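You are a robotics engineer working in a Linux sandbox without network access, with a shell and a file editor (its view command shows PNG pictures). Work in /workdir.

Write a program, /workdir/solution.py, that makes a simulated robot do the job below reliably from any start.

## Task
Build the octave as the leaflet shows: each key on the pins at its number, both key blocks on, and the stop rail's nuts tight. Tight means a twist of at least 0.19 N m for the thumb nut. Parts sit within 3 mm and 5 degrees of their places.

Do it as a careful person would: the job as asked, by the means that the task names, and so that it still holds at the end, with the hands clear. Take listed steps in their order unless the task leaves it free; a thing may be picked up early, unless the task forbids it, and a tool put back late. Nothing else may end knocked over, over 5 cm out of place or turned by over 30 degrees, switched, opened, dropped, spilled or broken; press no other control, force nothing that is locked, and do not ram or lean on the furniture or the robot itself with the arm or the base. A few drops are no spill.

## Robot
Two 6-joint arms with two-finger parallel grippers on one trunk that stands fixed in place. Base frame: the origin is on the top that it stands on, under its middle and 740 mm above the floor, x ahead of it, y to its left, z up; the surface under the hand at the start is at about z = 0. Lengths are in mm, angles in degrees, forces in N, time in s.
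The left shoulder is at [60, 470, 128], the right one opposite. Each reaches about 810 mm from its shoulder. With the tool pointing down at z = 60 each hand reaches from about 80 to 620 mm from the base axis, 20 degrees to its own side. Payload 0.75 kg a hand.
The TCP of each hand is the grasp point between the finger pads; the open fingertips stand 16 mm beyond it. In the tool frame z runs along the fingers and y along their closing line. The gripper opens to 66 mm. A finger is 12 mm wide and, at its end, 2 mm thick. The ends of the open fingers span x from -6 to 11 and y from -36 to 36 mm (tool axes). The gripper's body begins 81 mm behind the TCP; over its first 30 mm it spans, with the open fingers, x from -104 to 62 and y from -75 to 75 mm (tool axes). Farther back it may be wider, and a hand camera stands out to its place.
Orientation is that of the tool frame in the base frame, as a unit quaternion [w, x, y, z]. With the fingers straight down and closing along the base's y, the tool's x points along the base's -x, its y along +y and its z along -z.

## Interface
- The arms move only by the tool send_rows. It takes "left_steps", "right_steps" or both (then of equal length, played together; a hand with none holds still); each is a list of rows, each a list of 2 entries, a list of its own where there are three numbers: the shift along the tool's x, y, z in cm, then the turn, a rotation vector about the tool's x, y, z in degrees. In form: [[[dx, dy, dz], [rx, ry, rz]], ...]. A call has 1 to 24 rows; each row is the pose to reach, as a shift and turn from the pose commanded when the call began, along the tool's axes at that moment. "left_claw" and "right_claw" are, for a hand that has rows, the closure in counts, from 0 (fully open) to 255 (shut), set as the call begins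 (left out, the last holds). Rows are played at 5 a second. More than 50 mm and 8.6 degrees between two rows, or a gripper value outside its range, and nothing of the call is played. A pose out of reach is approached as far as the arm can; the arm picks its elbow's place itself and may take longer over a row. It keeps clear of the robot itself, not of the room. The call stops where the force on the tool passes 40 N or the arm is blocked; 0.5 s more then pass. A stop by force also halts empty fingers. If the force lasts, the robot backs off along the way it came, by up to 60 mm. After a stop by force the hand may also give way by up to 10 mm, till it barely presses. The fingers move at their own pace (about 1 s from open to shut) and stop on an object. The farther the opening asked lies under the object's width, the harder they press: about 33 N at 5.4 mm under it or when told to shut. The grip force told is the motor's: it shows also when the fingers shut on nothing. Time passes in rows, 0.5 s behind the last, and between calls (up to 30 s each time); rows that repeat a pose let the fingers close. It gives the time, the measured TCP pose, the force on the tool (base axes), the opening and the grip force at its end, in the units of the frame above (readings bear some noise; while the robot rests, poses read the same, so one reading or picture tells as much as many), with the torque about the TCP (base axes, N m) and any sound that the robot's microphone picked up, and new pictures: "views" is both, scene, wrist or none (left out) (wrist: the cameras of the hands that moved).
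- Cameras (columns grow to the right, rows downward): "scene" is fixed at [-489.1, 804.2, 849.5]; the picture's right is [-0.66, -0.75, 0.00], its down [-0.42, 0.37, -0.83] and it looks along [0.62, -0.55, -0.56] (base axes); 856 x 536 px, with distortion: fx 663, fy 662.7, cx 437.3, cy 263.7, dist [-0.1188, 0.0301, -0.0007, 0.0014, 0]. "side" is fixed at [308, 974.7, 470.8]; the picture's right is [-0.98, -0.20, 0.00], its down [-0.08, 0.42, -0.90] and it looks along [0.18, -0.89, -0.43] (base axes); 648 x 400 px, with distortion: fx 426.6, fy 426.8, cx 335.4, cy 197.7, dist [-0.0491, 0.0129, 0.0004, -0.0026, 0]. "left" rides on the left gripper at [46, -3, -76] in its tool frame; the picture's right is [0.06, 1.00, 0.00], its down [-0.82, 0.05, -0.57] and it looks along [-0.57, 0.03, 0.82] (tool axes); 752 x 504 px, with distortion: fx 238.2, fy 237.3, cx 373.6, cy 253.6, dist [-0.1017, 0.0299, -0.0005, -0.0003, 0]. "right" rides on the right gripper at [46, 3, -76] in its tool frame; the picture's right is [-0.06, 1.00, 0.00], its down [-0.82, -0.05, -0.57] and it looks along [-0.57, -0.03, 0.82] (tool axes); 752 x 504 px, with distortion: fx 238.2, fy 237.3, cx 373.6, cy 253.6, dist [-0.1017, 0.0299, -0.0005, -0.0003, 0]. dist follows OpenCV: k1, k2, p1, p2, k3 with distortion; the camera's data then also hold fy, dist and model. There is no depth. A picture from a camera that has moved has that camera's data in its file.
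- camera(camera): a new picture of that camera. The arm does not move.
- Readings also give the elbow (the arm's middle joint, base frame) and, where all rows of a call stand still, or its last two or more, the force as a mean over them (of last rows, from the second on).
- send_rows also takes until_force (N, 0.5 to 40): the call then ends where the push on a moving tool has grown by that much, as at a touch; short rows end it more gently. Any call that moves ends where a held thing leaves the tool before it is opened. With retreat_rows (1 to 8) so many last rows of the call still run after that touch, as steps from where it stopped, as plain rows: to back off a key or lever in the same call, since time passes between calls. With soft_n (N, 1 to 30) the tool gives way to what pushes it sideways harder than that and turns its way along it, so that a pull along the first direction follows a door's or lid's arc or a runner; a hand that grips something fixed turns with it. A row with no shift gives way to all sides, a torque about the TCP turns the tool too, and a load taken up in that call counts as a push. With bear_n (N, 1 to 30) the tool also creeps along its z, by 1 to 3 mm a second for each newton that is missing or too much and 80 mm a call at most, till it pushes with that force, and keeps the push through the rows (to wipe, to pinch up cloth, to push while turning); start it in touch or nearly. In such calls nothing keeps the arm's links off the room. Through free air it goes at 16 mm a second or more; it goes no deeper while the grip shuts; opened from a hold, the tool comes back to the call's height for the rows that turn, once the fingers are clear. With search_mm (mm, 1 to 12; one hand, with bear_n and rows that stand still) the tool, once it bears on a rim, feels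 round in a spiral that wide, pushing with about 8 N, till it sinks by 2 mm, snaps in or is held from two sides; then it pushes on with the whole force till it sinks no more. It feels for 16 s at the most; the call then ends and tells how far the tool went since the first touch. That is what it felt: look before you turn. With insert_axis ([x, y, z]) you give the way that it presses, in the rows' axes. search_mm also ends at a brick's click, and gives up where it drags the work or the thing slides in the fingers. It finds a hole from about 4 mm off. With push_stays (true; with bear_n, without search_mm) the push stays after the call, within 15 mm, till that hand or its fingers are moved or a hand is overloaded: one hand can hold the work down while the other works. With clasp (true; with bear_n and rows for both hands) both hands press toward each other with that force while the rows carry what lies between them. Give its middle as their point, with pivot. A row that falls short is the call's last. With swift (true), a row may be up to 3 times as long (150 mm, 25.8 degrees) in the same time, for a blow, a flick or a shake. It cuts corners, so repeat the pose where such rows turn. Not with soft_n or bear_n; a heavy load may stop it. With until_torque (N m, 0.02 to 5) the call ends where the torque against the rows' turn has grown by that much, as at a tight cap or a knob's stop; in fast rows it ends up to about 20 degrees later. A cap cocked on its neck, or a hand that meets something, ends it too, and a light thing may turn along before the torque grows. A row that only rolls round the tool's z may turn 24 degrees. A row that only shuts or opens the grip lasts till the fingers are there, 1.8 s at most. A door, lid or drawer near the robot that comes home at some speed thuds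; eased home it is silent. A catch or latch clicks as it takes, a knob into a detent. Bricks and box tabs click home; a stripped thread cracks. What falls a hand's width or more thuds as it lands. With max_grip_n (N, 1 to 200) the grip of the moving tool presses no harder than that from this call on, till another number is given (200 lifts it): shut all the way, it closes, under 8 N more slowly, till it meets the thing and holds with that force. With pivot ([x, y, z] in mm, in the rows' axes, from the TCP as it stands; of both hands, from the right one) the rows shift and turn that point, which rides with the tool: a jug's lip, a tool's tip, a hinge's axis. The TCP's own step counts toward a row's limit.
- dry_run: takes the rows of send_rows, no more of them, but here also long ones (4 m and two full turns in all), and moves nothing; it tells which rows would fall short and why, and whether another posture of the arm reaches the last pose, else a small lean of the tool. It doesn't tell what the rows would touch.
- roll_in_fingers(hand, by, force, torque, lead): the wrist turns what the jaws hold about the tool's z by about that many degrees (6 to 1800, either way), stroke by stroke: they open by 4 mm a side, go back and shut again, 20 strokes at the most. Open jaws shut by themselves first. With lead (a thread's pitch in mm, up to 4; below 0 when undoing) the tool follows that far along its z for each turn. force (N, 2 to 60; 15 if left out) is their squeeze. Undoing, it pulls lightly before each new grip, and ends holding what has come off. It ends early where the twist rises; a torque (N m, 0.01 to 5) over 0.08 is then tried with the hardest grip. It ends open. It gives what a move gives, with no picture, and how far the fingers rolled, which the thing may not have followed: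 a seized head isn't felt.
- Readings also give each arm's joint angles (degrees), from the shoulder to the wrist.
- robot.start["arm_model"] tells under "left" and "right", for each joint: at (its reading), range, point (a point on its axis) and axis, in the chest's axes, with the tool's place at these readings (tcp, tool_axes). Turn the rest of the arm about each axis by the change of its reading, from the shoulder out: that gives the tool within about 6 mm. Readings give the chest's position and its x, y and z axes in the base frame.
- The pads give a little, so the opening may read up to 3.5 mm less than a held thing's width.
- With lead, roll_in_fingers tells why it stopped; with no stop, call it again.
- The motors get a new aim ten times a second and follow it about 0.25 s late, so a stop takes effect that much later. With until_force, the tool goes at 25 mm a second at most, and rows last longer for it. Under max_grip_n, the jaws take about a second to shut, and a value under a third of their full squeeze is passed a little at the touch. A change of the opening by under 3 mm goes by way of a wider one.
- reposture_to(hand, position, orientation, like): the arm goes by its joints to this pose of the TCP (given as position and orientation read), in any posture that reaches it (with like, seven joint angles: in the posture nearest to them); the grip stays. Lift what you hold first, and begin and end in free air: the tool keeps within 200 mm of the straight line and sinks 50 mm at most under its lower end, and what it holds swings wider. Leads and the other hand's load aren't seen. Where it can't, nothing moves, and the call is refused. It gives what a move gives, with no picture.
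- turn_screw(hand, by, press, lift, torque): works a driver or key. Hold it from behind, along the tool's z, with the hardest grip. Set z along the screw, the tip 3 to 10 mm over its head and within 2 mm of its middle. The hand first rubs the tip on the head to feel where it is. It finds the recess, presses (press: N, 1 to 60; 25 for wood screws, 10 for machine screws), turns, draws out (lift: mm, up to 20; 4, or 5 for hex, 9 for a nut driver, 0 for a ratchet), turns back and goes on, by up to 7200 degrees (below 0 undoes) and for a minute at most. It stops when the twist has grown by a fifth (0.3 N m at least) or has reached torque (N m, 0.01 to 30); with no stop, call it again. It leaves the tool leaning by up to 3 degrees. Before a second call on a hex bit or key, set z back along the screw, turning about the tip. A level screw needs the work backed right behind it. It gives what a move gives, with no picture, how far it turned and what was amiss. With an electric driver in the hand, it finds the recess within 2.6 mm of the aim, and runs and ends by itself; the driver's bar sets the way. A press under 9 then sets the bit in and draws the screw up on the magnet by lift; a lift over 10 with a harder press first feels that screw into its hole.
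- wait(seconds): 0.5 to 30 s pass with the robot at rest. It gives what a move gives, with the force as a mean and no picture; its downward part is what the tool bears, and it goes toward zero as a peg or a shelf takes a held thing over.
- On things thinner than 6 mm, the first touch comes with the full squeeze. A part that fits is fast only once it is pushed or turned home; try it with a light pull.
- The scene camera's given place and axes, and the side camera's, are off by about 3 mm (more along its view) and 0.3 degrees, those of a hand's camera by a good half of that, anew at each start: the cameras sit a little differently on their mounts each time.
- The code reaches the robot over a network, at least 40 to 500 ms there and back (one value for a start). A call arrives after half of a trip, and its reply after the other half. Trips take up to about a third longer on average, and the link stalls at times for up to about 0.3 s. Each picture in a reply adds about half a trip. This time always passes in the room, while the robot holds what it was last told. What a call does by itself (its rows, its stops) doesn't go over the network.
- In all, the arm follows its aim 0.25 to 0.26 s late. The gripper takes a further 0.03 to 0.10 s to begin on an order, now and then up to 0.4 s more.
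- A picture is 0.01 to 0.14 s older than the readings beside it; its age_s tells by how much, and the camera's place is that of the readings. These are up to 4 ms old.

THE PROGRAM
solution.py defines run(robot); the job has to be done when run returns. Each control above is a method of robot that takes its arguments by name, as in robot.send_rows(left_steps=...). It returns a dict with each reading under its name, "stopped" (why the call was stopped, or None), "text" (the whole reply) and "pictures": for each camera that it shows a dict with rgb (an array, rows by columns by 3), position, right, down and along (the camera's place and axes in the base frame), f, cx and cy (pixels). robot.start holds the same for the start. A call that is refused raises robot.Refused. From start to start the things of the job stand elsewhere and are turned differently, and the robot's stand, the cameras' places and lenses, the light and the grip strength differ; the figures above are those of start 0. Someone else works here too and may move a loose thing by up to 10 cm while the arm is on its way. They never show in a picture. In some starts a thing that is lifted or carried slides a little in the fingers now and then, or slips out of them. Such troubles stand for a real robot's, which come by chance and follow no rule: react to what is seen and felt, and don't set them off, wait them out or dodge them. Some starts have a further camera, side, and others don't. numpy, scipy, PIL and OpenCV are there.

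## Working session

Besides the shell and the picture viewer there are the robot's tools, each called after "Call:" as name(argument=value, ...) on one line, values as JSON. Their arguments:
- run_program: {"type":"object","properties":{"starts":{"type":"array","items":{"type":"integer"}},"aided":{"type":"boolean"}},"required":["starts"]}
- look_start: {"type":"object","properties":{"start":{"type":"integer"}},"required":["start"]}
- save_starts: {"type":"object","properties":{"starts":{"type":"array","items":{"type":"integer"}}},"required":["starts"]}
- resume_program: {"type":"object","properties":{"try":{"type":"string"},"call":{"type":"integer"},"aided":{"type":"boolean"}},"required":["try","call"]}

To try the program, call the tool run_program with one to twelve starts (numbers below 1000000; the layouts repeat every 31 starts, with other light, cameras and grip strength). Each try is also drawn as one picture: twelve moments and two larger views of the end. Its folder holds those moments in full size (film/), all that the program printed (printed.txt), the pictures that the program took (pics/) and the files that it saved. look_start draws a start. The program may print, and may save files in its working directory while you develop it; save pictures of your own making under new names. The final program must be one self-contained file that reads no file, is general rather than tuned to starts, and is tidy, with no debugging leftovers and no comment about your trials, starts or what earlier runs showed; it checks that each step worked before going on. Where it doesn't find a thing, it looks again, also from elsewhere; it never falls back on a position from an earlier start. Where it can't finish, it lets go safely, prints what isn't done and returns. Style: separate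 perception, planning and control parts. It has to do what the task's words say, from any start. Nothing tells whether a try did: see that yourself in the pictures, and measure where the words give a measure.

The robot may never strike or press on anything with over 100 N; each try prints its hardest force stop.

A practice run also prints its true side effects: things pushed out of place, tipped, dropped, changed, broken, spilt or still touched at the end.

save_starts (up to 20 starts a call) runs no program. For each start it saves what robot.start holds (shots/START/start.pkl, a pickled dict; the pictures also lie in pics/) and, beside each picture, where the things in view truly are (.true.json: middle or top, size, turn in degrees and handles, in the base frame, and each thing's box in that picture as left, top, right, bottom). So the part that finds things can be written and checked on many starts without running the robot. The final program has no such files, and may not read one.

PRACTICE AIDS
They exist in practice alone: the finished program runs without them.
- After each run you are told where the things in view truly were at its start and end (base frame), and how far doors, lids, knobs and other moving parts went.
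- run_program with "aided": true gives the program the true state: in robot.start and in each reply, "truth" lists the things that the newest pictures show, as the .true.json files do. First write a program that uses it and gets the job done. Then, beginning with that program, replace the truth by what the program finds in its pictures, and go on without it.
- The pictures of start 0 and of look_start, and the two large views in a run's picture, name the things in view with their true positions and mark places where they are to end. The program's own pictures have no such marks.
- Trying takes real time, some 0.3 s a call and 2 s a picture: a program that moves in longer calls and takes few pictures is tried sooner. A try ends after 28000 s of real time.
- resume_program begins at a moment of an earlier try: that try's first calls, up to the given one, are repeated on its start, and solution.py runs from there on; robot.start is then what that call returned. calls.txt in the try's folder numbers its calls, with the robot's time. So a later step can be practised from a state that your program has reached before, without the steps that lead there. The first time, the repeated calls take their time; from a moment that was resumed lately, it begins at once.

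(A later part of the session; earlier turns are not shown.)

```bash
cd /workdir && cat src/30_vision.py src/40_calibrate.py
```

```text
# ----------------------------------------------------------------------------
# Perception: fitting shapes to pictures
# ----------------------------------------------------------------------------


class Picture:
    """A picture with its lens, the camera's pose in the base frame and what blocks its view."""

    def __init__(self, data, camera, blockers=()):
        self.rgb = np.asarray(data["rgb"], np.float32)
        self.focal = np.array([data["f"], data.get("fy", data["f"])], float)
        self.centre = np.array([data["cx"], data["cy"]], float)
        self.distortion = np.array(data.get("dist", np.zeros(5)), float)
        self.camera = camera
        self.blockers = list(blockers)
        self._responses = {}

    def behind(self, solids):
        """The same picture with these solids blocking the view too."""
        other = copy(self)
        other.blockers, other._responses = self.blockers + list(solids), {}
        return other

    @property
    def eye(self):
        return self.camera[:3, 3]

    def _through_lens(self, x, y):
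        k1, k2, p1, p2, k3 = self.distortion
        square = x * x + y * y
        gain = 1 + square * (k1 + square * (k2 + square * k3))
        return np.stack([x * gain + 2 * p1 * x * y + p2 * (square + 2 * x * x),
                         y * gain + p1 * (square + 2 * y * y) + 2 * p2 * x * y], -1)

    def pixels(self, points):
        """Where points of the base frame appear; those behind the lens land far outside."""
        seen = (points - self.eye) @ self.camera[:3, :3]
        depth = np.maximum(seen[..., 2], 1.0)
        x, y = np.clip(seen[..., 0] / depth, -3, 3), np.clip(seen[..., 1] / depth, -3, 3)
        return self._through_lens(x, np.where(seen[..., 2] < 5, 3.0, y)) * self.focal + self.centre

    def on_plane(self, pixels, height):
        """The points at this height that the pixels show; NaN above the horizon."""
        target = (np.asarray(pixels, float) - self.centre) / self.focal
        ideal = target.copy()
        for _ in range(25):
            ideal += 0.8 * (target - self._through_lens(ideal[..., 0], ideal[..., 1]))
        rays = np.concatenate([ideal, np.ones_like(ideal[..., :1])], -1) @ self.camera[:3, :3].T
        fall = np.where(rays[..., 2:] < -0.05, rays[..., 2:], np.nan)
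        return self.eye + rays * (height - self.eye[2]) / fall

    def inside(self, pixels, margin=4):
        height, width = self.rgb.shape[:2]
        return ((pixels > margin) & (pixels < (width - 1 - margin, height - 1 - margin))).all(-1)

    def shows(self, points, blockers=()):
        seen = self.inside(self.pixels(points))
        for solid in [*self.blockers, *blockers]:
            seen[seen] = ~solid.hides(points[seen], self.eye, 1.0)
        return seen

    def sample(self, pixels):
        pixels = pixels.astype(np.float32)
        return cv2.remap(self.rgb, pixels[..., 0], pixels[..., 1], cv2.INTER_CUBIC,
                         borderMode=cv2.BORDER_REPLICATE)

    def colours(self, points):
        return self.sample(self.pixels(np.asarray(points, float))[None])[0]

    def edge_responses(self, tolerance):
        """For 12 directions, how clearly the picture darkens that way near each pixel (0 to 1)."""
        if tolerance not in self._responses:
            light = cv2.GaussianBlur(np.log(self.rgb @ np.float32([0.6, 0.4, 0]) + 20), (0, 0), 0.7)
            right, down = (cv2.Sobel(light, cv2.CV_32F, *order) / -8 for order in ((1, 0), (0, 1)))
            slope = np.hypot(right, down) + 1e-6
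            strength = np.clip(slope / 0.08, 0, 1)
            near = cv2.getStructuringElement(cv2.MORPH_ELLIPSE, (2 * tolerance + 1,) * 2)
            layers = []
            for angle in np.arange(12) * np.pi / 6:
                agreement = np.clip(((right * np.cos(angle) + down * np.sin(angle)) / slope - 0.8) / 0.15, 0, 1)
                layer = (strength * agreement).astype(np.float32)
                layers.append(0.75 * cv2.dilate(layer, near) + 0.25 * cv2.dilate(layer, np.ones((3, 3))))
            self._responses[tolerance] = np.array(layers)
        return self._responses[tolerance]


class Matches:
    """The edges that a picture shows near the visible samples of a placed shape."""

    def __init__(self, shape, placement, picture, reach, blockers=(), own_body=True):
        self.picture = picture
        eye = apply(inv(placement), picture.eye)
        sight = unit(eye - shape.point)
        across = unit(np.cross(shape.along, sight))
        points = shape.point + shape.radius[:, None] * across
        facing, side_facing = (shape.face * sight).sum(1), (shape.side * sight).sum(1)
        usable = (shape.radius != 0) | ((facing > 0.1) & ((shape.outline == 0) | (side_facing < 0)))
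        usable[usable] = picture.shows(apply(placement, points[usable]), blockers)
        for solid in shape.solids if own_body else ():
            usable[usable] = ~solid.hides(points[usable], eye, -0.3)
        self.index = np.flatnonzero(usable)
        self.points = points[usable]
        self.weight = shape.weight[usable]
        start = picture.pixels(apply(placement, self.points))
        tangent = unit(picture.pixels(apply(placement, self.points + 0.2 * shape.along[usable])) - start)
        outward = (shape.side + np.sign(shape.radius)[:, None] * across)[usable]
        beyond = picture.pixels(apply(placement, self.points + 0.2 * outward)) - start
        self.normal = tangent[:, ::-1] * (1, -1)
        self.normal *= np.where((self.normal * beyond).sum(1) < 0, -1, 1)[:, None]
        self.found, self.contrast = start, np.zeros(len(start))
        if len(start):
            self._find_edges(start, tangent, shape.tone[usable], reach)

    def _find_edges(self, start, tangent, tone, reach):
        step = 0.25 if reach < 5 else 0.5
        offsets = np.arange(-reach - 1.5, reach + 1.51, step)
        line = start[:, None] + offsets[None, :, None] * self.normal[:, None]
        profile = sum(self.picture.sample(line + k * tangent[:, None]) for k in (-1, 0, 1)) / 3
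        span = round(2 / step)
        drop = (profile[:, :-span] - profile[:, span:]) / 2
        offsets = offsets[span // 2:-span // 2]
        strength = np.where(tone.any(1)[:, None], (drop * tone[:, None]).sum(2), norm(drop, axis=2))
        inner = strength[:, 1:-1]
        peaks = inner * (inner >= strength[:, :-2]) * (inner > strength[:, 2:])
        merit = np.sqrt(np.maximum(peaks, 0)) * np.exp(-0.5 * (offsets[1:-1] / reach) ** 2)
        rows, best = np.arange(len(start)), merit.argmax(1) + 1
        before, peak, after = (strength[rows, best + k] for k in (-1, 0, 1))
        fraction = np.clip(0.5 * (before - after) / np.minimum(before - 2 * peak + after, -1e-6), -1, 1)
        self.found = start + (offsets[best] + step * fraction)[:, None] * self.normal
        self.contrast = np.where(merit.max(1) > 0, peak, 0.0)

    def trust(self):
        return self.weight * np.clip((self.contrast - 3.0) / 12.0, 0, 1)

    def errors(self, placement):
        """The distances in pixels from the placed samples to their edges."""
        return ((self.picture.pixels(apply(placement, self.points)) - self.found) * self.normal).sum(1)

    def hits(self, placement, limit=1.0):
        return (np.abs(self.errors(placement)) < limit) & (self.contrast > 4.0)


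class Fit:
    """A fitted pose, how many samples were in view and which share of them lies on edges."""

    def __init__(self, placement, matches, information):
        self.pose = placement
        self.matches = matches
        self.information = information
        self.seen = sum(len(m.index) for m in matches)
        on_edges = sum((m.weight * m.hits(placement)).sum() for m in matches)
        self.share = on_edges / (sum(m.weight.sum() for m in matches) + 1e-9)

    def good(self, seen=40, share=0.6):
        return self.seen >= seen and self.share >= share


ON_TABLE = (30, 30, 0.3, 0.1, 0.1, 10)
STANDING = (10, 10, 0.4, 0.15, 0.15, 5)
LYING = (10, 10, 2, 0.3, 0.3, 5)
FREE = (30, 30, 30, 10, 10, 10)


def fit_shape(shape, pictures, guess, spread, reaches=(6, 4, 2.5, 1.5), blockers=(), expected=None,
              pivot=(0, 0, 0), own_body=True):
    """Move the shape from the guess till its edges lie on those of the pictures.

    spread tells how far, in mm and degrees along its own axes at the pivot, the shape may lie
    from the expected pose, which is the guess unless given.
    """
    to_pivot = shift(*pivot)
    expected = (guess if expected is None else expected) @ to_pivot
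    twist = to_twist(inv(expected) @ guess @ to_pivot)
    stiffness = 1 / np.array(spread, float) ** 2

    def posed(twist):
        return expected @ from_twist(twist) @ inv(to_pivot)

    for reach in reaches:
        matches = [Matches(shape, posed(twist), picture, reach, blockers, own_body) for picture in pictures]
        trust = np.concatenate([m.trust() for m in matches])
        for scale in (reach / 2, reach / 3, reach / 4):
            errors = [np.concatenate([m.errors(posed(twist + step)) for m in matches])
                      for step in np.r_[np.zeros((1, 6)), 0.01 * np.eye(6)]]
            slopes = (np.array(errors[1:]) - errors[0]).T / 0.01
            weights = trust / (1 + (errors[0] / scale) ** 2) ** 2 / 0.6 ** 2
            information = slopes.T @ (slopes * weights[:, None])
            twist = twist - np.linalg.solve(information + np.diag(stiffness),
                                            slopes.T @ (weights * errors[0]) + stiffness * twist)
    return Fit(posed(twist), matches, information)


def best_fit(shape, pictures, guesses, spread, **options):
    return max((fit_shape(shape, pictures, guess, spread, **options) for guess in guesses),
               key=lambda fit: round(fit.share * 50) * min(fit.seen, 25))


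def rate_places(shape, picture, places, tolerance, samples=90):
    """For rows of x, y and yaw on the table: how well the shape's top edges match (0 to 1),
    and which share of them is in the picture."""
    chosen = np.flatnonzero((shape.face[:, 2] > 0.9) & (np.abs(shape.tone @ LIGHTER) > 0.9))
    chosen = chosen[np.linspace(0, len(chosen) - 1, min(samples, len(chosen))).astype(int)]
    local = shape.point[chosen]
    turned = (shape.side[chosen] * np.sign(shape.tone[chosen] @ LIGHTER)[:, None])[:, :2] @ (1, 1j)
    responses, clear = picture.edge_responses(tolerance), clear_view(picture)
    rating, coverage = [], []
    for chunk in np.array_split(places, len(places) // 2000 + 1):
        heading = np.exp(1j * np.radians(chunk[:, 2:]))
        spots = chunk[:, :2] @ np.array([[1], [1j]]) + heading * (local[:, :2] @ (1, 1j))
        start, ahead = (picture.pixels(np.stack([p.real, p.imag, np.broadcast_to(local[:, 2], p.shape)], -1))
                        for p in (spots, spots + 1j * heading * turned))
        direction = np.angle((ahead - start) @ (1, 1j)) + np.pi / 2
        layer = np.round(direction / (np.pi / 6)).astype(int) % 12
        column, row = np.moveaxis(np.clip(np.round(start), 0, np.array(clear.shape[::-1]) - 1).astype(int), -1, 0)
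        weight = shape.weight[chosen] * picture.inside(start) * clear[row, column]
        rating.append((responses[layer, row, column] * weight).sum(1) / (weight.sum(1) + 1e-9))
        coverage.append(weight.sum(1) / shape.weight[chosen].sum())
    return np.concatenate(rating), np.concatenate(coverage)


def clear_view(picture):
    """A mask of the pixels that the picture's own blockers leave free."""
    if "clear" not in picture._responses:
        height, width = picture.rgb.shape[:2]
        grid = np.stack(np.meshgrid(np.arange(0, width, 4), np.arange(0, height, 4)), -1).reshape(-1, 2)
        points = np.nan_to_num(picture.on_plane(grid, 0.0), nan=1e6)
        free = (points[:, 0] < 1e5)
        for solid in picture.blockers:
            free &= ~solid.hides(points, picture.eye, 2.5)
        small = free.reshape(-1, len(range(0, width, 4))).astype(np.uint8)
        picture._responses["clear"] = cv2.resize(small, (width, height), interpolation=cv2.INTER_NEAREST) > 0
    return picture._responses["clear"]


def grid_around(x, y, yaws, radius, step):
    offsets = np.arange(-radius, radius + 0.1, step)
    return np.stack(np.meshgrid(x + offsets, y + offsets, yaws), -1).reshape(-1, 3)


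def best_places(shape, pictures, places, tolerance, count, apart=12.0):
    """The best rated of the places, no two of them alike."""
    rated = np.array([rate_places(shape, picture, places, tolerance) for picture in pictures])
    coverage = rated[:, 1].sum(0)
    merit = ((rated[:, 0] * rated[:, 1]).sum(0) + 0.3 * 0.25) / (coverage + 0.25)
    chosen = []
    while len(chosen) < count and merit.max() > 0:
        place = places[merit.argmax()]
        chosen.append(flat(*place))
        distance = norm(places[:, :2] - place[:2], axis=1) + 2 * np.abs(wrapped(places[:, 2] - place[2]))
        merit[distance < apart] = 0
    return chosen


# ----------------------------------------------------------------------------
# Perception: the frame, and the arms' errors as seen against it
# ----------------------------------------------------------------------------


def search_frame(shape, picture, near, radius, yaws, spread):
    """The best fit of the frame within the radius round a place."""
    places = best_places(shape, [picture], grid_around(near[0], near[1], yaws, radius, 6.0), 4, 6)
    fits = [fit_shape(shape, [picture], place, spread, (10, 7, 5, 3, 2, 1.5)) for place in places]
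    return max(fits, key=lambda fit: fit.share * min(fit.seen, 150))


def fit_fingers(picture):
    """The camera's pose on the tool as the fingers show it, as a fit of the tool's pose."""
    bare = Picture(picture.source[0], picture.camera)
    return fit_shape(finger_shape(picture.source[2]), [bare], picture.tool, (3, 3, 3, 0.5, 0.5, 0.5),
                     (9, 6, 4, 2, 1.5), pivot=(46, 0, -76), own_body=False)


class Sighting:
    """The frame as one picture of one hand showed it."""

    def __init__(self, arm, picture, fit):
        self.arm = arm
        self.joints = picture.source[1]
        self.frame_in_camera = inv(picture.camera) @ fit.pose
        fingers = fit_fingers(picture)
        self.mount = inv(fingers.pose) @ picture.camera if fingers.good(40, 0.6) else None


def calibrate(arms, sightings, frame):
    """Set the arms' joint offsets and camera mounts so that all sightings agree on one level frame.
    Returns its pose and each sighting's misfit in mm."""
    def unpack(values):
        own = {arm: values[3 + 12 * i:15 + 12 * i] for i, arm in enumerate(arms)}
        return flat(*values[:3]), {arm: (v[:6], arm.given_mount @ from_twist(v[6:])) for arm, v in own.items()}

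    def misfits(values):
        frame, settings = unpack(values)
        rows = []
        for sighting in sightings:
            offsets, mount = settings[sighting.arm]
            camera = sighting.arm.kinematics.forward(sighting.joints + offsets) @ mount
            rows.append(to_twist(inv(camera) @ frame @ inv(sighting.frame_in_camera)))
        return np.array(rows) / (0.4, 0.4, 0.4, 0.1, 0.1, 0.1)

    def residuals(values):
        settings = unpack(values)[1]
        rows = [misfits(values).ravel(), values[3:] / np.tile([1.5, 1, 1, 4, 2, 4, 2, 2, 2, 0.3, 0.3, 0.3], len(arms))]
        for sighting in sightings:
            if sighting.mount is not None:
                tip = (inv(sighting.mount) - inv(settings[sighting.arm][1])) @ (2.5, 0, 16, 1)
                rows.append(tip[:3] / (0.3, 0.6, 1.0))
        return np.concatenate(rows)

    first = np.r_[frame[:2, 3], yaw_of(frame), np.zeros(12 * len(arms))]
    rough = least_squares(residuals, first).x
    values = least_squares(residuals, rough, loss="cauchy", f_scale=2.0).x
    frame, settings = unpack(values)
    for arm, (offsets, mount) in settings.items():
        arm.offsets, arm.mount = offsets, mount
    return frame, 0.4 * np.sqrt((misfits(values) ** 2).mean(1))
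```

```bash
cd /workdir && cat src/42_keys.py src/44_others.py src/46_scene.py
```

```text
# ----------------------------------------------------------------------------
# Perception: the keys
# ----------------------------------------------------------------------------


def top_view(picture, placement, x_range, y_range, z, step):
    """The picture laid onto a level plane of a part: colours, where they are valid, and the points."""
    xs, ys = np.arange(*x_range, step), np.arange(*y_range, step)
    points = apply(placement, np.stack(np.meshgrid(xs, ys, [z], indexing="ij"), -1)[:, :, 0])
    pixels = picture.pixels(points)
    clear = clear_view(picture)
    column, row = np.moveaxis(np.clip(np.round(pixels), 0, np.array(clear.shape[::-1]) - 1).astype(int), -1, 0)
    return picture.sample(pixels), picture.inside(pixels) & clear[row, column], points


def near_view(picture, z, step, radius):
    """The top view of what lies round the camera's foot."""
    x, y = picture.eye[:2]
    return top_view(picture, np.eye(4), (x - radius, x + radius), (y - radius, y + radius), z, step)


def mortise_spots(picture):
    """Dark red spots on light wood at the height of a lying key's mortise."""
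    colours, valid, points = near_view(picture, BUTTON_TOP, 1.0, 1.3 * picture.eye[2])
    green = np.log(cv2.GaussianBlur(colours[..., 1], (0, 0), 1.0).clip(0) + 15)
    around = cv2.morphologyEx(green, cv2.MORPH_CLOSE, cv2.getStructuringElement(cv2.MORPH_ELLIPSE, (11, 11)))
    smooth = cv2.GaussianBlur(colours, (0, 0), 1.5)
    depth = cv2.GaussianBlur((around - green) * (smooth[..., 0] > 1.15 * smooth[..., 1]), (0, 0), 2.0)
    peaks = valid & (depth > 0.25) & (depth >= cv2.dilate(depth, np.ones((11, 11))))
    return points[peaks][np.argsort(-depth[peaks])[:40]]


def strip_colour(picture, key, x0, x1, z):
    """The typical colour along a stretch of a key's middle line, or None if it is out of sight."""
    points = apply(key, np.linspace((x0, 0, z), (x1, 0, z), 15))
    points = points[picture.shows(points)]
    return np.median(picture.colours(points), axis=0) if len(points) >= 3 else None


def kind_of_key(picture, key):
    """The numbers that a key lying like this may have, by its ivory or ebony; none if it is no key."""
    stick, cover = strip_colour(picture, key, 36, 120, STICK_TOP), strip_colour(picture, key, -115, -35, 30)
    if stick is None or cover is None or stick[0] < 1.04 * stick[2] or stick[0] < 0.95 * stick[1]:
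        return ()
    warmth = np.log((stick[0] + 10) / (stick[2] + 10) * (cover[2] + 10) / (cover[0] + 10))
    if cover[0] < 0.55 * stick[0]:
        return SHARPS
    return NATURALS if warmth > 0.05 and cover[2] > stick[2] else ()


def find_keys(picture, ignore):
    """The keys that lie upright in the picture, as their poses and the numbers that they may have."""
    yaws = np.arange(0, 360, 2.0)
    found = []
    for spot in mortise_spots(picture):
        if ignore(spot):
            continue
        fits = []
        for number in (NATURALS[1], SHARPS[0]):
            back = balance_pin_x(number) * np.c_[np.cos(np.radians(yaws)), np.sin(np.radians(yaws))]
            places = np.c_[spot[:2] - back, yaws]
            rating, coverage = rate_places(KEY_SHAPES[number], picture, places, 3)
            merit = (rating * coverage + 0.1) / (coverage + 0.3)
            turned = np.where(np.abs(wrapped(yaws - yaws[merit.argmax()])) > 170, merit, 0)
            for i in (merit.argmax(), turned.argmax()):
                kind = kind_of_key(picture, flat(*places[i])) if merit[i] > 0.55 else ()
                if number in kind:
                    fits += [(fit_shape(KEY_SHAPES[n], [picture], flat(*places[i]), LYING), kind) for n in kind]
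        fit, kind = max(fits, key=lambda pair: pair[0].share, default=(None, ()))
        if kind and fit.good(90, 0.86):
            found.append((fit, kind))
    return found


# Pen strokes of the printed digits, in mm from a digit's middle.
DIGIT_STROKES = {
    "0": [(0, 5.7, -2.4, 4.6, -3.3, 0, -2.4, -4.6, 0, -5.7, 2.4, -4.6, 3.3, 0, 2.4, 4.6, 0, 5.7)],
    "1": [(-3, 3.8, 0.4, 5.7, 0.4, -5.6), (-3.2, -5.7, 3.9, -5.7)],
    "2": [(-3.3, 3.4, -2, 5.3, 0, 5.8, 2.2, 5.2, 3.1, 3, 2, 0.7, -2, -2.8, -3.4, -5.6, 3.7, -5.6)],
    "3": [(-3.2, 3.6, -2, 5.4, 0.3, 5.8, 2.8, 4.6, 3, 2.3, 1.5, 0.5, -0.8, 0.2),
          (1.5, 0.2, 3.4, -2, 3, -4.6, 0.5, -5.8, -2.2, -5.4, -3.5, -3.5)],
    "4": [(2, -5.8, 2, 5.7, 1.3, 5.7, -3.9, -2.8, 4.1, -2.8)],
    "5": [(3.1, 5.6, -2.6, 5.6, -3, 0, 0, 1.3, 2.5, 0.5, 3.5, -2, 2.6, -5, 0, -5.8, -2.2, -5.3, -3.3, -3.8)],
    "6": [(3, 4.3, 1.7, 5.6, -0.5, 5.7, -2.7, 3.8, -3.3, 0, -2.8, -4, -1, -5.7, 1.5, -5.6, 3.2, -3.6,
           3.2, -0.8, 1.5, 1.1, -1, 1, -3, -0.8)],
    "7": [(-3.6, 5.6, 3.4, 5.6, 0.4, 0.3, -0.9, -5.8)],
    "8": [(0, 0.3, -2.8, 1.6, -2.9, 4.4, 0, 5.8, 2.9, 4.4, 2.8, 1.6, 0, 0.3,
           -3.1, -1.2, -3.2, -4.4, 0, -5.9, 3.2, -4.4, 3.1, -1.2, 0, 0.3)],
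    "9": [(-3, -4.3, -1.7, -5.6, 0.5, -5.7, 2.7, -3.8, 3.3, 0, 2.8, 4, 1, 5.7, -1.5, 5.6, -3.2, 3.6,
           -3.2, 0.8, -1.5, -1.1, 1, -1, 3, 0.8)],
}
LABEL_X, LABEL_STEP = 59.2, 0.25


def label_pattern(number, blur):
    """A key's printed number, dark on light, 17 mm high and 10.5 mm wide."""
    text = str(number)
    scale = 1.0 if len(text) == 1 else 0.52
    ink = np.zeros((68 * 4, 42 * 4), np.uint8)
    for i, digit in enumerate(text):
        for stroke in DIGIT_STROKES[digit]:
            points = (np.reshape(stroke, (-1, 2)) + (10.7 * (i - (len(text) - 1) / 2), 0)) * (scale, -scale)
            pixels = points * 4 / LABEL_STEP + np.array(ink.shape[::-1]) / 2
            cv2.polylines(ink, [np.round(pixels).astype(np.int32)], False, 255, round(8.8 * scale / LABEL_STEP))
    small = cv2.resize(ink, (42, 68), interpolation=cv2.INTER_AREA).astype(np.float32)
    return -cv2.GaussianBlur(small, (0, 0), blur / LABEL_STEP)


LABELS = {number: [label_pattern(number, blur) for blur in (0.4, 0.7, 1.0)] for number in KEYS}


def read_label(picture, key):
    """How well the number on a key matches each of the twelve (-1 to 1), and how much the view is worth."""
    colours, valid, _ = top_view(picture, key, (LABEL_X - 9.9, LABEL_X + 10), (-5.85, 5.9), STICK_TOP, LABEL_STEP)
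    sight = picture.eye - apply(key, (LABEL_X, 0, STICK_TOP))
    if not valid.all():
        return np.zeros(len(KEYS)), 0.0
    patch = np.ascontiguousarray((colours @ np.float32([0.5, 0.4, 0.1]))[::-1, ::-1])
    matches = [max(cv2.matchTemplate(patch, pattern, cv2.TM_CCOEFF_NORMED).max() for pattern in LABELS[number])
               for number in KEYS]
    return np.array(matches), (250 / norm(sight)) ** 4 * (unit(sight) @ key[:3, 2]) ** 3


# ----------------------------------------------------------------------------
# Perception: the blocks, the rail, the nuts and the walls, all told from the green mat
# ----------------------------------------------------------------------------


def redness(colours):
    return np.log((colours[..., 0].clip(0) + 12) / (colours[..., 1].clip(0) + 12))


def against_mat(colours, valid):
    """How much redder and how much darker than the mat each point of a top view is."""
    red, light = redness(colours), np.log(colours[..., 1].clip(0) + 12)
    mat = valid & (red < np.percentile(red[valid], 15) + 0.08)
    return red - np.median(red[mat]), np.median(light[mat]) - light


def block_colour(red, dark):
    return np.maximum(np.clip(dark / 0.7, 0, 1), np.clip(1.5 - np.abs(red - 0.28) / 0.12, 0, 1))


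def rail_colour(red, dark):
    return np.clip(red / 0.7, 0, 1) * np.clip(1.0 + 0.5 * dark, 0.5, 1)


def brass_colour(red, dark):
    return np.clip(red / 0.3, 0, 1)


def bar_places(picture, z, length, width, colour, ignore, count):
    """Rough poses of level rectangles of that size and colour, the clearest first."""
    step = 2.0
    colours, valid, points = near_view(picture, z, step, 1.4 * picture.eye[2])
    if valid.sum() < 500:
        return []
    layers = np.dstack([colour(*against_mat(colours, valid)) * valid, valid]).astype(np.float32)
    size, long, wide = layers.shape[0], round(length / step), round(width / step)
    peaks = []
    for yaw in np.arange(0, 180, 600 / length) if length > width else [0]:
        spin = cv2.getRotationMatrix2D((size / 2, size / 2), -yaw, 1)
        turned = cv2.warpAffine(layers, spin, (size, size))

        def mean(rows, columns, offset=(0, 0), unseen=0.3):
            total = np.roll(cv2.blur(turned, (columns, rows)), offset, (0, 1))
            return (total[..., 0] + 0.2 * unseen) / (total[..., 1] + 0.2)
        sides = [mean(long, 4, (0, k * (wide // 2 + 4))) for k in (1, -1)]
        ends = [mean(4, wide, (k * (long // 2 + 4), 0)) for k in (1, -1)]
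        merit = mean(long - 2, wide - 2, unseen=0.0) - 0.3 * sum(sides) - 0.15 * sum(ends)
        tops = np.argwhere((merit > 0.15) & (merit >= cv2.dilate(merit, np.ones((9, 9)))))
        for (row, column), (c, r) in zip(tops, np.c_[tops[:, ::-1], np.ones(len(tops))] @ cv2.invertAffineTransform(spin).T):
            peaks.append((merit[row, column], *(points[0, 0, :2] + step * np.array([r, c])), yaw))
    chosen = []
    for _, x, y, yaw in sorted(peaks, reverse=True):
        if len(chosen) < count and all(norm(p[:2, 3] - (x, y)) > 25 for p in chosen) and not ignore((x, y, z - 3)):
            chosen.append(flat(x, y, yaw))
    return chosen


def either_way(shape, pictures, guess, blockers=()):
    """The fits of the shape as guessed and turned end for end, the better one first."""
    fits = [max((fit_shape(shape, pictures, guess @ way @ shift(x), STANDING, (8, 5, 3, 2, 1.5), blockers)
                 for x in (-7, 0, 7)), key=lambda fit: fit.share) for way in (np.eye(4), TURNED)]
    return sorted(fits, key=lambda fit: -fit.share)


def find_blocks(picture, ignore):
    fits = [either_way(BLOCK, [picture], place)[0]
            for place in bar_places(picture, BLOCK_HEIGHT, 140, 40, block_colour, ignore, 3)]
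    return [fit for fit in fits if fit.good(70, 0.62)]


def find_rails(picture, ignore):
    fits = [either_way(RAIL, [picture], place)[0]
            for place in bar_places(picture, RAIL_HEIGHT, 240, 14, rail_colour, ignore, 2)]
    return [fit for fit in fits if fit.good(110, 0.85)]


def find_nuts(picture, ignore):
    fits = [fit_shape(NUT, [picture], place, LYING, (4, 2.5, 1.5))
            for place in bar_places(picture, NUT_HEIGHT, 22, 22, brass_colour, ignore, 5)]
    return [fit for fit in fits if fit.good(55, 0.85)]


def mat_edge(picture, start, direction):
    """How far the mat reaches from a point in a direction, or None if its edge is not in view."""
    heading = np.degrees(np.arctan2(direction[1], direction[0]))
    colours, valid, _ = top_view(picture, flat(*start, heading), (0, 260), (-120, 120), 0.0, 2.0)
    if valid[:30].sum() < 300:
        return None
    red = redness(colours)
    green = red < np.median(red[:30][valid[:30]]) + 0.17
    seen = valid.sum(1)
    beyond = (seen >= 15) & ((green & valid).sum(1) < 0.15 * seen)
    lasting = np.flatnonzero(np.convolve(beyond, np.ones(10), "valid") == 10)
    return 2.0 * lasting[0] if len(lasting) else None


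# ----------------------------------------------------------------------------
# Perception: what is known of the scene
# ----------------------------------------------------------------------------

NEARBY = (4, 4, 2, 0.4, 0.4, 1.5)
IN_HAND = (3, 0.7, 2, 1.2, 5, 0.8)


class Load:
    """A part in a hand, with its pose in the tool's axes."""

    def __init__(self, arm, part, in_hand):
        self.arm, self.part, self.in_hand = arm, part, in_hand

    def tool_for(self, placement):
        return placement @ inv(self.in_hand)


class Scene:
    """The frame, the parts and the walls, kept up to date from pictures."""

    def __init__(self, shoulders):
        self.parts = parts_in_order()
        self.frame = None
        self.assembly = FRAME
        self.right_wall, self.back_wall = -590.0, 740.0
        self.mat_edges = {"right": [], "back": []}
        self.robot = [Solid(prism_corners(20, 0, 55, 0, 900))]
        for x, y, _ in shoulders:
            self.robot += [Solid(prism_corners(x, y, radius, 0, top)) for radius, top in ((112, 20), (74, 82), (52, 175))]

    def loose(self):
        return [part for part in self.parts if part.seat is None]

    def missing(self):
        return [part for part in self.loose() if part.pose is None]

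    def set_seat(self, part, seat):
        """Note that the part sits on the frame or, with None, that it does not."""
        part.seat, part.pose = seat, None
        self.assembly = Shape()
        self.assembly.include(FRAME, np.eye(4))
        for other in self.parts:
            if other.seat is not None:
                self.assembly.include(other.shape, other.seat, 0.5 if other.number else 0.1)

    def things(self, but=None):
        """The solids of the frame with all that is on it, and of the loose parts."""
        lying = [solid for part in self.loose() if part is not but and part.pose is not None
                 for solid in part.shape.body(part.pose)]
        return self.assembly.body(self.frame) + lying

    def obstacles(self, but=None):
        return self.things(but) + placed(PINS, self.frame) + self.robot

    def surroundings(self):
        """The walls, and the room behind the frame that the leaflet stands in."""
        leaflet = [(x + 0.25 * z, y, z) for x in (190, 400) for y in (-270, 270) for z in (0, 320)]
        return [Solid(leaflet).placed(flat(*self.frame[:2, 3], 0)),
                Solid(box_corners((-300, -900, 0), (1000, self.right_wall, 900))),
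                Solid(box_corners((self.back_wall, -900, 0), (1000, 900, 900)))]

    def find_frame(self, picture, blockers=()):
        """Update the frame's pose; returns whether the picture shows it."""
        fit = fit_shape(self.assembly, [picture], self.frame, NEARBY, blockers=blockers, expected=levelled(self.frame))
        if not fit.good(60, 0.62):
            yaws = yaw_of(self.frame) + np.arange(-24, 25, 3.0)
            fit = search_frame(self.assembly, picture.behind(blockers), self.frame[:2, 3], 114, yaws, NEARBY)
        if fit.good(60, 0.62):
            self.frame = fit.pose
        return fit.good(60, 0.62)

    def track(self, part, picture):
        """Refine the pose of a loose part; returns whether it is where it was."""
        spread = STANDING if part.shape is BLOCK else (10, 10, 2, 0.5, 0.5, 5)
        fit = best_fit(part.shape, [picture], [part.pose @ shift(x) for x in (0, -5, 5)], spread,
                       blockers=self.things(but=part))
        found = fit.good(40, sure_share(part))
        if found:
            part.seen_at(fit.pose)
        return found

    def track_load(self, load, picture):
        """Update how the part lies in the hand; returns whether it was seen there."""
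        pivot = apply(inv(load.in_hand), (2.5, 0, 16))
        before = picture.tool @ load.in_hand
        for slides, pitches in (((0, -5, 5), (0,)), ((0, -6, 6, -12, 12), (0, -5, 5, -10, 10, -16, 16))):
            guesses = [before @ shift(*pivot) @ shift(x) @ turn("y", pitch) @ shift(*-pivot)
                       for x in slides for pitch in pitches]
            fit = best_fit(load.part.shape, [picture], guesses, IN_HAND, pivot=pivot)
            if fit.good(25, 0.65):
                break
        if fit.good(25, 0.55):
            load.in_hand = inv(picture.tool) @ fit.pose
        return fit.good(25, 0.55)

    def discover(self, picture):
        """Look in the picture for the parts that are missing."""
        if any(part.number for part in self.missing()):
            for fit, kind in find_keys(picture, self._taken):
                number = self.number_of(picture, fit.pose, kind)
                if number and self.parts[number - 1].seat is None:
                    self.parts[number - 1].seen_at(fit.pose)
        for shape, finder in ((RAIL, find_rails), (NUT, find_nuts), (BLOCK, find_blocks)):
            wanted = [part for part in self.missing() if part.shape is shape]
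            for fit in finder(picture.behind(self.things() + self.robot), self._taken) if wanted else ():
                side = "left" if fit.pose[1, 3] > self.frame[1, 3] else "right"
                if wanted and not self._taken(fit.pose[:3, 3]):
                    part = max(wanted, key=lambda part: part.side == side)
                    part.seen_at(fit.pose)
                    wanted.remove(part)
        self._measure_walls(picture)

    @staticmethod
    def number_of(picture, key, kind):
        """The number printed on a key, if the picture shows it beyond doubt."""
        matches, worth = read_label(picture, key)
        second, best = sorted(kind, key=lambda number: matches[number - 1])[-2:]
        clear = worth > 0.25 and matches[best - 1] > max(0.8, matches[second - 1] + 0.025)
        return best if clear else None

    def _taken(self, spot):
        """Whether something known, or the leaflet, stands at this spot."""
        point = np.array([spot[0], spot[1], 6.0])
        on_frame = (np.abs(apply(inv(self.frame), point)[:2]) < (180, 132)).all()
        return on_frame or any(solid.depth(point) > -5 for solid in self.things() + self.robot + self.surroundings()[:1])

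    def _measure_walls(self, picture):
        if picture.eye[1] < -400:
            self.mat_edges["right"].append(mat_edge(picture, (450, -480), (0, -1)))
        self.mat_edges["back"].append(mat_edge(picture, (640, np.sign(picture.eye[1]) * 450), (1, 0)))
        right, back = ([edge for edge in self.mat_edges[name] if edge] for name in ("right", "back"))
        self.right_wall = min(-580.0, -475 - np.median(right)) if right else self.right_wall
        self.back_wall = max(730.0, 635 + np.median(back)) if back else self.back_wall


def sure_share(part):
    """The share of a part's edges that a picture shows when the part is found."""
    return 0.6 if part.shape is BLOCK else 0.78
```

```bash
cd /workdir && cat src/48_plan.py src/50_arm.py
```

```text
# ----------------------------------------------------------------------------
# Planning: grips, places to set a part down, and ways through the air
# ----------------------------------------------------------------------------

SAFE_HEIGHT = 100.0
PICK_HOVER = 30.0
PICK_CLEARANCE, RELEASE_CLEARANCE = 14.0, 6.0


class Plan:
    """One move of a part by one arm: to a seat on the frame, or else to a spot on the table."""

    def __init__(self, cost, arm, grip, seat=None, spot=None):
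        self.cost, self.arm, self.grip, self.seat, self.spot = cost, arm, grip, seat, spot


def hand_solids(tool, opening):
    return finger_shape(round(opening)).body(tool) + placed(HAND_BODY, tool)


def crowding(tool, opening, obstacles):
    """A cost that grows as the fingers or the hand's body come near other things."""
    fingers = gap(finger_shape(round(opening)).body(tool), obstacles, 5.0)
    body = gap(placed(HAND_BODY, tool), obstacles, 20.0)
    return 0.1 * (5 - fingers) ** 2 + 0.02 * (20 - body) ** 2


def over_seat(part, seat, height):
    """The part's pose in the frame at a height over its seat. Low down, a key's front is
    dipped, so that it is on its front pin too before the fingers let go."""
    if not part.number or height > 20:
        return shift(z=height) @ seat
    dip = np.clip(np.degrees((height - 3.5) / 155), 0, 2.5)
    return shift(z=height) @ seat @ shift(balance_pin_x(part.number)) @ turn("y", -dip) @ shift(-balance_pin_x(part.number))


def release_height(scene, part, seat, grip):
    """How low over its seat the part can be brought before the opened fingers touch its neighbours."""
    neighbours = scene.assembly.solids + PINS
    fingers = finger_shape(round(part.width + RELEASE_CLEARANCE))
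    for height in np.arange(0.0, 20.0):
        if gap(fingers.body(over_seat(part, seat, height) @ grip), neighbours, 1.0) >= 1.0:
            return height
    return 20.0


def pick_options(scene, arm, part, source, grips):
    """The grips with which the arm can take the part from the source, with their costs."""
    obstacles = scene.obstacles(but=part) + scene.surroundings()
    for cost, grip in grips:
        if arm.reaches(source @ grip, PICK_HOVER):
            yield cost, cost + crowding(source @ grip, part.width + PICK_CLEARANCE, obstacles), grip


def plan_seating(scene, arm, part, source):
    """The best way for this arm to bring the part from the source to its seat, or None."""
    best = None
    for least, cost, grip in pick_options(scene, arm, part, source, part.grips):
        if best and least >= best.cost:
            break
        for seat in part.seats:
            tool = scene.frame @ seat @ grip
            if (best is None or cost < best.cost) and arm.reaches(tool, part.entry + 10):
                total = cost + seating_cost(scene, arm, part, seat, grip)
                if best is None or total < best.cost:
                    best = Plan(total, arm, grip, seat=seat)
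    return best


def seating_cost(scene, arm, part, seat, grip):
    if part.shape is NUT:
        return abs(arm.kinematics.solve(scene.frame @ seat @ grip)[5]) / 90
    highest = 11.0 if part.number else 5.0
    height = release_height(scene, part, seat, grip)
    body = gap(placed(HAND_BODY, seat @ grip), scene.assembly.solids + PINS, 12.0)
    return 0.1 * height + max(0.0, height - highest) + 0.05 * (12 - body) ** 2


def free_spots(scene, part, yaws, near):
    """Poses on the table where the part would lie clear of everything, the nearest first."""
    obstacles = scene.obstacles(but=part) + scene.surroundings()
    spots = [flat(x, y, yaw) for x in range(150, 500, 30) for y in range(-450, 451, 30) for yaw in yaws]
    for spot in sorted(spots, key=lambda spot: norm(spot[:2, 3] - near)):
        on_frame = (np.abs(apply(inv(scene.frame), spot[:3, 3])[:2]) < (174, 126)).all()
        if not on_frame and gap(part.shape.body(spot), obstacles, 25.0) >= 25.0:
            yield spot


def plan_fetch(scene, arms, part):
    """The best way to bring the part to a spot on the table from which it can be seated, or None."""
    seat = scene.frame @ part.seats[0]
    taker = min(arms, key=lambda arm: norm(arm.kinematics.shoulder - seat[:3, 3]))
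    taker = next(arm for arm in arms if arm.side == part.side) if part.shape is not NUT else taker
    near = (260, scene.frame[1, 3] + taker.outward * (170 if part.shape is NUT else 260))
    yaws = range(0, 360, 45) if part.shape is NUT else (yaw_of(seat), yaw_of(seat) + 180, yaw_of(seat) + 90)
    options = [(cost, arm, grip) for arm in arms
               for _, cost, grip in pick_options(scene, arm, part, part.pose, part.fetch_grips)]
    options.sort(key=lambda option: option[0])
    obstacles = scene.obstacles(but=part) + scene.surroundings()
    best = None
    for rank, spot in zip(range(80), free_spots(scene, part, yaws, near)):
        for cost, arm, grip in options:
            if best and cost + 0.02 * rank >= best.cost:
                break
            if arm.reaches(spot @ grip, PICK_HOVER):
                total = cost + 0.02 * rank + crowding(spot @ grip, part.width + PICK_CLEARANCE, obstacles)
                if (best is None or total < best.cost) and plan_seating(scene, taker, part, spot):
                    best = Plan(total, arm, grip, spot=spot)
    return best


def plan_move(scene, arms, part):
    plans = [plan_seating(scene, arm, part, part.pose) for arm in arms]
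    direct = min(filter(None, plans), key=lambda plan: plan.cost + 2 * (plan.arm.side != part.side), default=None)
    if direct and direct.cost < 10:
        return direct
    fetch = plan_fetch(scene, arms, part)
    return fetch if fetch and (direct is None or fetch.cost + 6 < direct.cost) else direct


def plan_way(scene, arm, goal, load=None):
    """Poses that lead the hand to the goal: up, across over everything on the table, and down.
    Wide turns are made where there is room for them."""
    carried = hand_solids(np.eye(4), arm.opening()) + (load.part.shape.body(load.in_hand) if load else [])
    tall = scene.surroundings() + scene.robot

    def raised(tool):
        lowest = min(solid.low[2] for solid in placed(carried, tool))
        return arm.pulled_in(shift(z=max(0.0, SAFE_HEIGHT - lowest)) @ tool)

    def in_the_open(tool, turned=0.0):
        level = turn("z", turned) @ tool
        return raised(pose(level[:3, :3], (310, arm.outward * 290, tool[2, 3])))

    first, last = raised(arm.tool()), raised(goal)
    detours = [[], [in_the_open(first)], [in_the_open(last)]]
    detours += [[in_the_open(first, a), in_the_open(last, b)] for a in (0, -35, 35) for b in (0, -35, 35)]
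    best, least = None, np.inf
    for detour in detours:
        way = [first, *detour, last, goal]
        route = arm.route(way, 220.0)
        if route is not None:
            squeeze = sum(25 - gap(placed(carried, arm.kinematics.forward(joints)), tall, 25.0) for joints in route)
            if squeeze + len(route) < least:
                best, least = way, squeeze + len(route)
            if squeeze < 1:
                break
    if best is None:
        raise Trouble(f"the {arm.side} hand has no way to {goal[:3, 3].round()}")
    return best


def viewpoints(arm, near=None):
    """Hand poses that show the table on the arm's side; those round a given place come first."""
    views = [(430, 170, -90, 0), (430, 320, -90, 0), (430, 460, -90, 0), (280, 460, 0, 10), (570, 440, 0, 0),
             (600, 330, -60, -10), (260, 300, -90, 0), (200, 290, 0, 15), (500, 460, -45, 0), (330, 400, -135, 0),
             (250, 120, -90, 0), (450, 245, -90, 0), (450, 390, -90, 0)]
    if arm.side == "left":
        views += [(500, 580, 0, 5), (300, 580, 0, 10)]
    poses = [arm.pulled_in(hand_pose(x, arm.outward * y, 200, arm.outward * yaw, lean)) for x, y, yaw, lean in views]
    return poses if near is None else sorted(poses, key=lambda view: norm(view[:2, 3] - near[:2, 3]))


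def calibration_views(arm, frame):
    views = [(-70, 30, 200, 0, 0), (-110, 0, 135, -35, -15), (-20, 70, 135, 30, 5), (-40, 60, 150, -85, 0),
             (-10, 60, 135, -165, 15), (-60, 20, 120, -100, -20)]
    return [arm.pulled_in(frame @ hand_pose(x, arm.outward * y, z, arm.outward * yaw, lean))
            for x, y, z, yaw, lean in views]


# ----------------------------------------------------------------------------
# Control: one arm
# ----------------------------------------------------------------------------

JOINTS = [0, 1, 3, 4, 5, 6]
STRETCH_LIMIT = 594.0
FULL_OPENING = 66.0


class Trouble(Exception):
    """A step did not work."""


class Kinematics:
    """The chain of joints, angles in degrees."""

    def __init__(self, model, chest):
        self.home = np.array(model["at"])[JOINTS]
        self.limits = np.array(model["range"])[JOINTS]
        self.points = np.array(model["point"])[JOINTS] + chest
        self.axes = unit(np.array(model["axis"])[JOINTS])
        self.home_tool = pose(nearest_rotation(np.array(model["tool_axes"]).T), np.array(model["tcp"]) + chest)
        self.shoulder = self.points[1]
        self.wrist = apply(inv(self.home_tool), self.points[4])

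    def chain(self, joints):
        """The tool's pose, and each joint's axis and a point on it."""
        link, axes, points = np.eye(4), [], []
        for axis, point, angle in zip(self.axes, self.points, np.radians(joints - self.home)):
            axes.append(link[:3, :3] @ axis)
            points.append(apply(link, point))
            rotation = rotation_of(axis * angle)
            link = link @ pose(rotation, point - rotation @ point)
        return link @ self.home_tool, np.array(axes), np.array(points)

    def forward(self, joints):
        return self.chain(joints)[0]

    def inverse(self, goal, joints):
        """The joint angles for the goal that are near the given ones, or None."""
        for _ in range(40):
            tool, axes, points = self.chain(joints)
            error = np.r_[(goal[:3, 3] - tool[:3, 3]) / 200, rotation_vector(goal @ inv(tool))]
            if norm(error) < 1e-6:
                return joints
            slopes = np.r_[np.cross(axes, tool[:3, 3] - points).T / 200, axes.T]
            step = np.degrees(np.linalg.solve(slopes.T @ slopes + 1e-6 * np.eye(6), slopes.T @ error))
            joints = joints + step * min(1.0, 20 / np.abs(step).max())
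        return None

    def solve(self, goal):
        """The joint angles for the goal with the elbow up and the wrist not flipped, or None."""
        def heading(point):
            return np.degrees(np.arctan2(*(point - self.shoulder)[1::-1]))
        swing = wrapped(heading(apply(goal, self.wrist)) - heading(self.points[4]))
        joints = np.array([self.home[0] + swing * np.sign(self.axes[0, 2]), 10, 80, 0, 90, 0])
        tool, axes, _ = self.chain(joints)
        joints[5] = rotation_vector(goal @ inv(tool)) @ axes[5] * 180 / np.pi
        joints = self.inverse(goal, joints)
        return None if joints is None else wrapped(joints)

    def stretch(self, tool):
        return norm(apply(tool, self.wrist) - self.shoulder)

    def gravity(self, joints):
        """Roughly the torque of the arm's weight about each joint, in N m."""
        tool, axes, points = self.chain(joints)
        weights = ((1, (points[1] + points[2]) / 2, 8.0), (2, (points[2] + points[4]) / 2, 9.0),
                   (5, (points[4] + tool[:3, 3]) / 2, 8.0))
        return np.array([sum(force * np.cross(centre - points[j], -UP) @ axes[j]
                             for link, centre, force in weights if link >= j) for j in range(6)]) / 1000


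class Friction:
    """By how many degrees each joint's command has to lead it: a sag under the arm's weight,
    and half a dead band in the direction of travel. Both are learnt from the moves."""

    def __init__(self):
        self.values = np.array([[0, 0, 0.16, 0], [-0.07, -0.175, 0.45, 0.1], [0.08, -0.13, 0.21, 0.065],
                                [0, -0.2, 0.12, 0], [0.03, -0.2, 0.22, 0], [0, 0, 0.17, 0]])
        self.doubt = np.array([np.diag(np.square([0.15, 0.05, 0.15, 0.05])) for _ in range(6)])

    @staticmethod
    def _terms(gravity, direction):
        return np.c_[np.ones(6), gravity, direction, direction * np.abs(gravity)]

    def lead(self, gravity, direction):
        return (self._terms(gravity, direction) * self.values).sum(1)

    def learn(self, gravity, direction, shortfall):
        terms = self._terms(gravity, direction)
        for j in np.flatnonzero(np.abs(direction) > 0.9):
            self.doubt[j] += np.diag(np.square([0.02, 0.002, 0.01, 0.002]))
            gain = self.doubt[j] @ terms[j] / (terms[j] @ self.doubt[j] @ terms[j] + 0.12 ** 2)
            self.values[j] += gain * np.clip(shortfall[j], -0.6, 0.6)
            self.doubt[j] -= np.outer(gain, terms[j] @ self.doubt[j])


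class Arm:
    """Moves one hand to true poses. The joint readings are off by constant offsets."""

    def __init__(self, link, side):
        start = link.robot.start
        self.link, self.side = link, side
        self.kinematics = Kinematics(start["arm_model"][side], np.array(start["chest position"]))
        self.friction = Friction()
        self.offsets = np.zeros(6)
        self.given_mount = inv(self.read_pose()) @ camera_pose(start["pictures"][side])
        self.mount = self.given_mount
        self.aim = None
        self.outward = 1 if side == "left" else -1

    def reading(self, name):
        return self.link.readings[f"{self.side}_{name}"]

    def read_pose(self):
        w, x, y, z = self.reading("orientation")
        return pose(Rotation.from_quat([x, y, z, w]).as_matrix(), self.reading("position"))

    def read_joints(self):
        rough = np.array(self.reading("joint angles"))[JOINTS]
        exact = self.kinematics.inverse(self.read_pose(), rough)
        return rough if exact is None or np.abs(exact - rough).max() > 1 else exact

    def tool(self):
        return self.kinematics.forward(self.read_joints() + self.offsets)

    def opening(self):
        return self.reading("grip_width")

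    def look(self):
        data = self.link.picture(self.side)
        return self.picture_from(data, self.read_joints(), self.opening())

    def picture_from(self, data, joints, opening):
        tool = self.kinematics.forward(joints + self.offsets)
        picture = Picture(data, tool @ self.mount, finger_shape(round(opening)).body(tool))
        picture.tool, picture.source = tool, (data, joints, opening)
        return picture

    def route(self, goals, speed, joints=None):
        """Joint angles, one set a row, along straight lines through the goals; None if out of reach."""
        joints = self.read_joints() + self.offsets if joints is None else joints
        rows = [joints]
        for goal in goals:
            legs = (self._leg(rows[-1], goal, speed, way) for way in (0, 1))
            leg = next((leg for leg in legs if leg), None)
            if leg is None:
                return None
            rows += leg
        return np.array(rows)

    def _leg(self, joints, goal, speed, long_way):
        start = self.kinematics.forward(joints)
        heading = wrapped(yaw_of(goal[:, [1]]) - yaw_of(start[:, [1]]))
        heading -= 360 * np.sign(heading) * long_way
        rest = rotation_vector(inv(turn("z", heading) @ start) @ goal)
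        travel = goal[:3, 3] - start[:3, 3]
        count = max(norm(travel) / (0.2 * speed), (abs(heading) + np.degrees(norm(rest))) / min(6.5, 0.06 * speed))
        ramp = 3 if count > 3 and speed > 80 else 1
        pace = np.convolve(np.ones(max(1, int(np.ceil(count)))), np.ones(ramp))
        rows = []
        for part in np.cumsum(pace) / pace.sum():
            rotation = (turn("z", heading * part) @ start)[:3, :3] @ rotation_of(rest * part)
            joints = self.kinematics.inverse(pose(rotation, start[:3, 3] + travel * part), joints)
            if joints is None or not self.allows(joints):
                return None
            rows.append(joints)
        return rows

    def allows(self, joints, margin=1.5):
        read = joints - self.offsets
        low, high = self.kinematics.limits.T
        return bool((read > low + margin).all() and (read < high - margin).all() and read[2] > 14)

    def reaches(self, goal, lift=0.0):
        """Whether the hand gets to the goal, and straight up from it, with room for corrections."""
        if self.kinematics.stretch(shift(z=lift) @ goal) > STRETCH_LIMIT:
            return False
        joints = self.kinematics.solve(goal)
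        return joints is not None and self.allows(joints, 4.0)

    def pulled_in(self, goal):
        """The goal, drawn level toward the shoulder as far as needed to be within reach."""
        out = apply(goal, self.kinematics.wrist) - self.kinematics.shoulder
        excess = norm(out[:2]) - np.sqrt((STRETCH_LIMIT - 2) ** 2 - out[2] ** 2)
        return shift(*(-unit(out[:2]) * max(0.0, excess))) @ goal

    def move(self, *goals, speed=160.0, opening=None, contact=False, settle=True, **options):
        """Go through the goals. With settle, the joints are left at rest in the middle of their
        dead bands, where they do not creep. With contact, the hand may be held back."""
        if self.aim is None:
            self.resume()
        route = self.route(goals, speed)
        if route is None:
            raise Trouble(f"the {self.side} hand cannot reach {goals[-1][:3, 3].round()}")
        direction = np.clip(np.diff(route, axis=0) * len(route) / 0.1, -1, 1)
        gravity = [self.kinematics.gravity(joints) for joints in route]
        plan = [(0, 0.9 * direction[0])] + [(i + 1, way) for i, way in enumerate(direction)]
        plan += [plan[-1]] * 2 + [(len(route) - 1, np.zeros(6))] if settle else []
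        rows = [route[i] - self.offsets + self.friction.lead(gravity[i], way) for i, way in plan]
        stopped = self.play([self.kinematics.forward(joints) for joints in rows], opening, **options)
        if settle and not (contact or stopped):
            self.friction.learn(gravity[-1], direction[-1], route[-1] - self.offsets - self.read_joints())
        if stopped and not contact:
            raise Trouble(f"the {self.side} hand was stopped: {stopped}")
        return stopped

    def play(self, aims, opening=None, **options):
        """Send commanded poses as rows; returns why the robot stopped, if it did."""
        if opening is not None:
            options[f"{self.side}_claw"] = int(np.clip(round(255 * (1 - opening / FULL_OPENING)), 0, 255))
        aims = self._within_row_limits(aims)
        for first in range(0, len(aims), 24):
            chunk = aims[first:first + 24]
            twists = [to_twist(inv(self.aim) @ aim) for aim in chunk]
            options[f"{self.side}_steps"] = [[(t[:3] / 10).tolist(), t[3:].tolist()] for t in twists]
            reply = self.link.call("send_rows", **options)
            self.aim = chunk[-1]
            if reply["stopped"] or any("out of reach" in name for name in reply):
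                self.aim = None
                return reply["stopped"] or "out of reach"
        return None

    def _within_row_limits(self, aims):
        rows = [self.aim]
        for aim in aims:
            last = rows[-1]
            step = to_twist(inv(last) @ aim)
            count = int(max(norm(step[:3]) / 48, norm(step[3:]) / 8.2)) + 1
            rows += [last @ from_twist(step * (i + 1) / count) for i in range(count)]
        return rows[1:]

    def resume(self):
        """Command the pose at which the arm stands, so that the commanded pose is known."""
        joints = self.read_joints()
        aim = self.kinematics.forward(joints + self.friction.lead(self.kinematics.gravity(joints), np.zeros(6)))
        x, y, z, w = Rotation.from_matrix(aim[:3, :3]).as_quat()
        self.link.call("reposture_to", hand=self.side, position=aim[:3, 3].tolist(), orientation=[w, x, y, z],
                       like=self.reading("joint angles"))
        self.aim = aim

    def grip(self, opening, **options):
        self.play([self.aim] * 4, opening, **options)
        return self.opening()


class Link:
    """The connection to the robot; it keeps the latest readings."""

    def __init__(self, robot):
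        self.robot = robot
        self.readings = robot.start

    def call(self, name, **arguments):
        try:
            self.readings = getattr(self.robot, name)(**arguments)
        except self.robot.Refused as refusal:
            raise Trouble(f"{name} was refused: {refusal}") from refusal
        return self.readings

    def picture(self, camera):
        return self.robot.camera(camera=camera)["pictures"][camera]


def camera_pose(data):
    return pose(nearest_rotation(np.c_[data["right"], data["down"], data["along"]]), data["position"])
```

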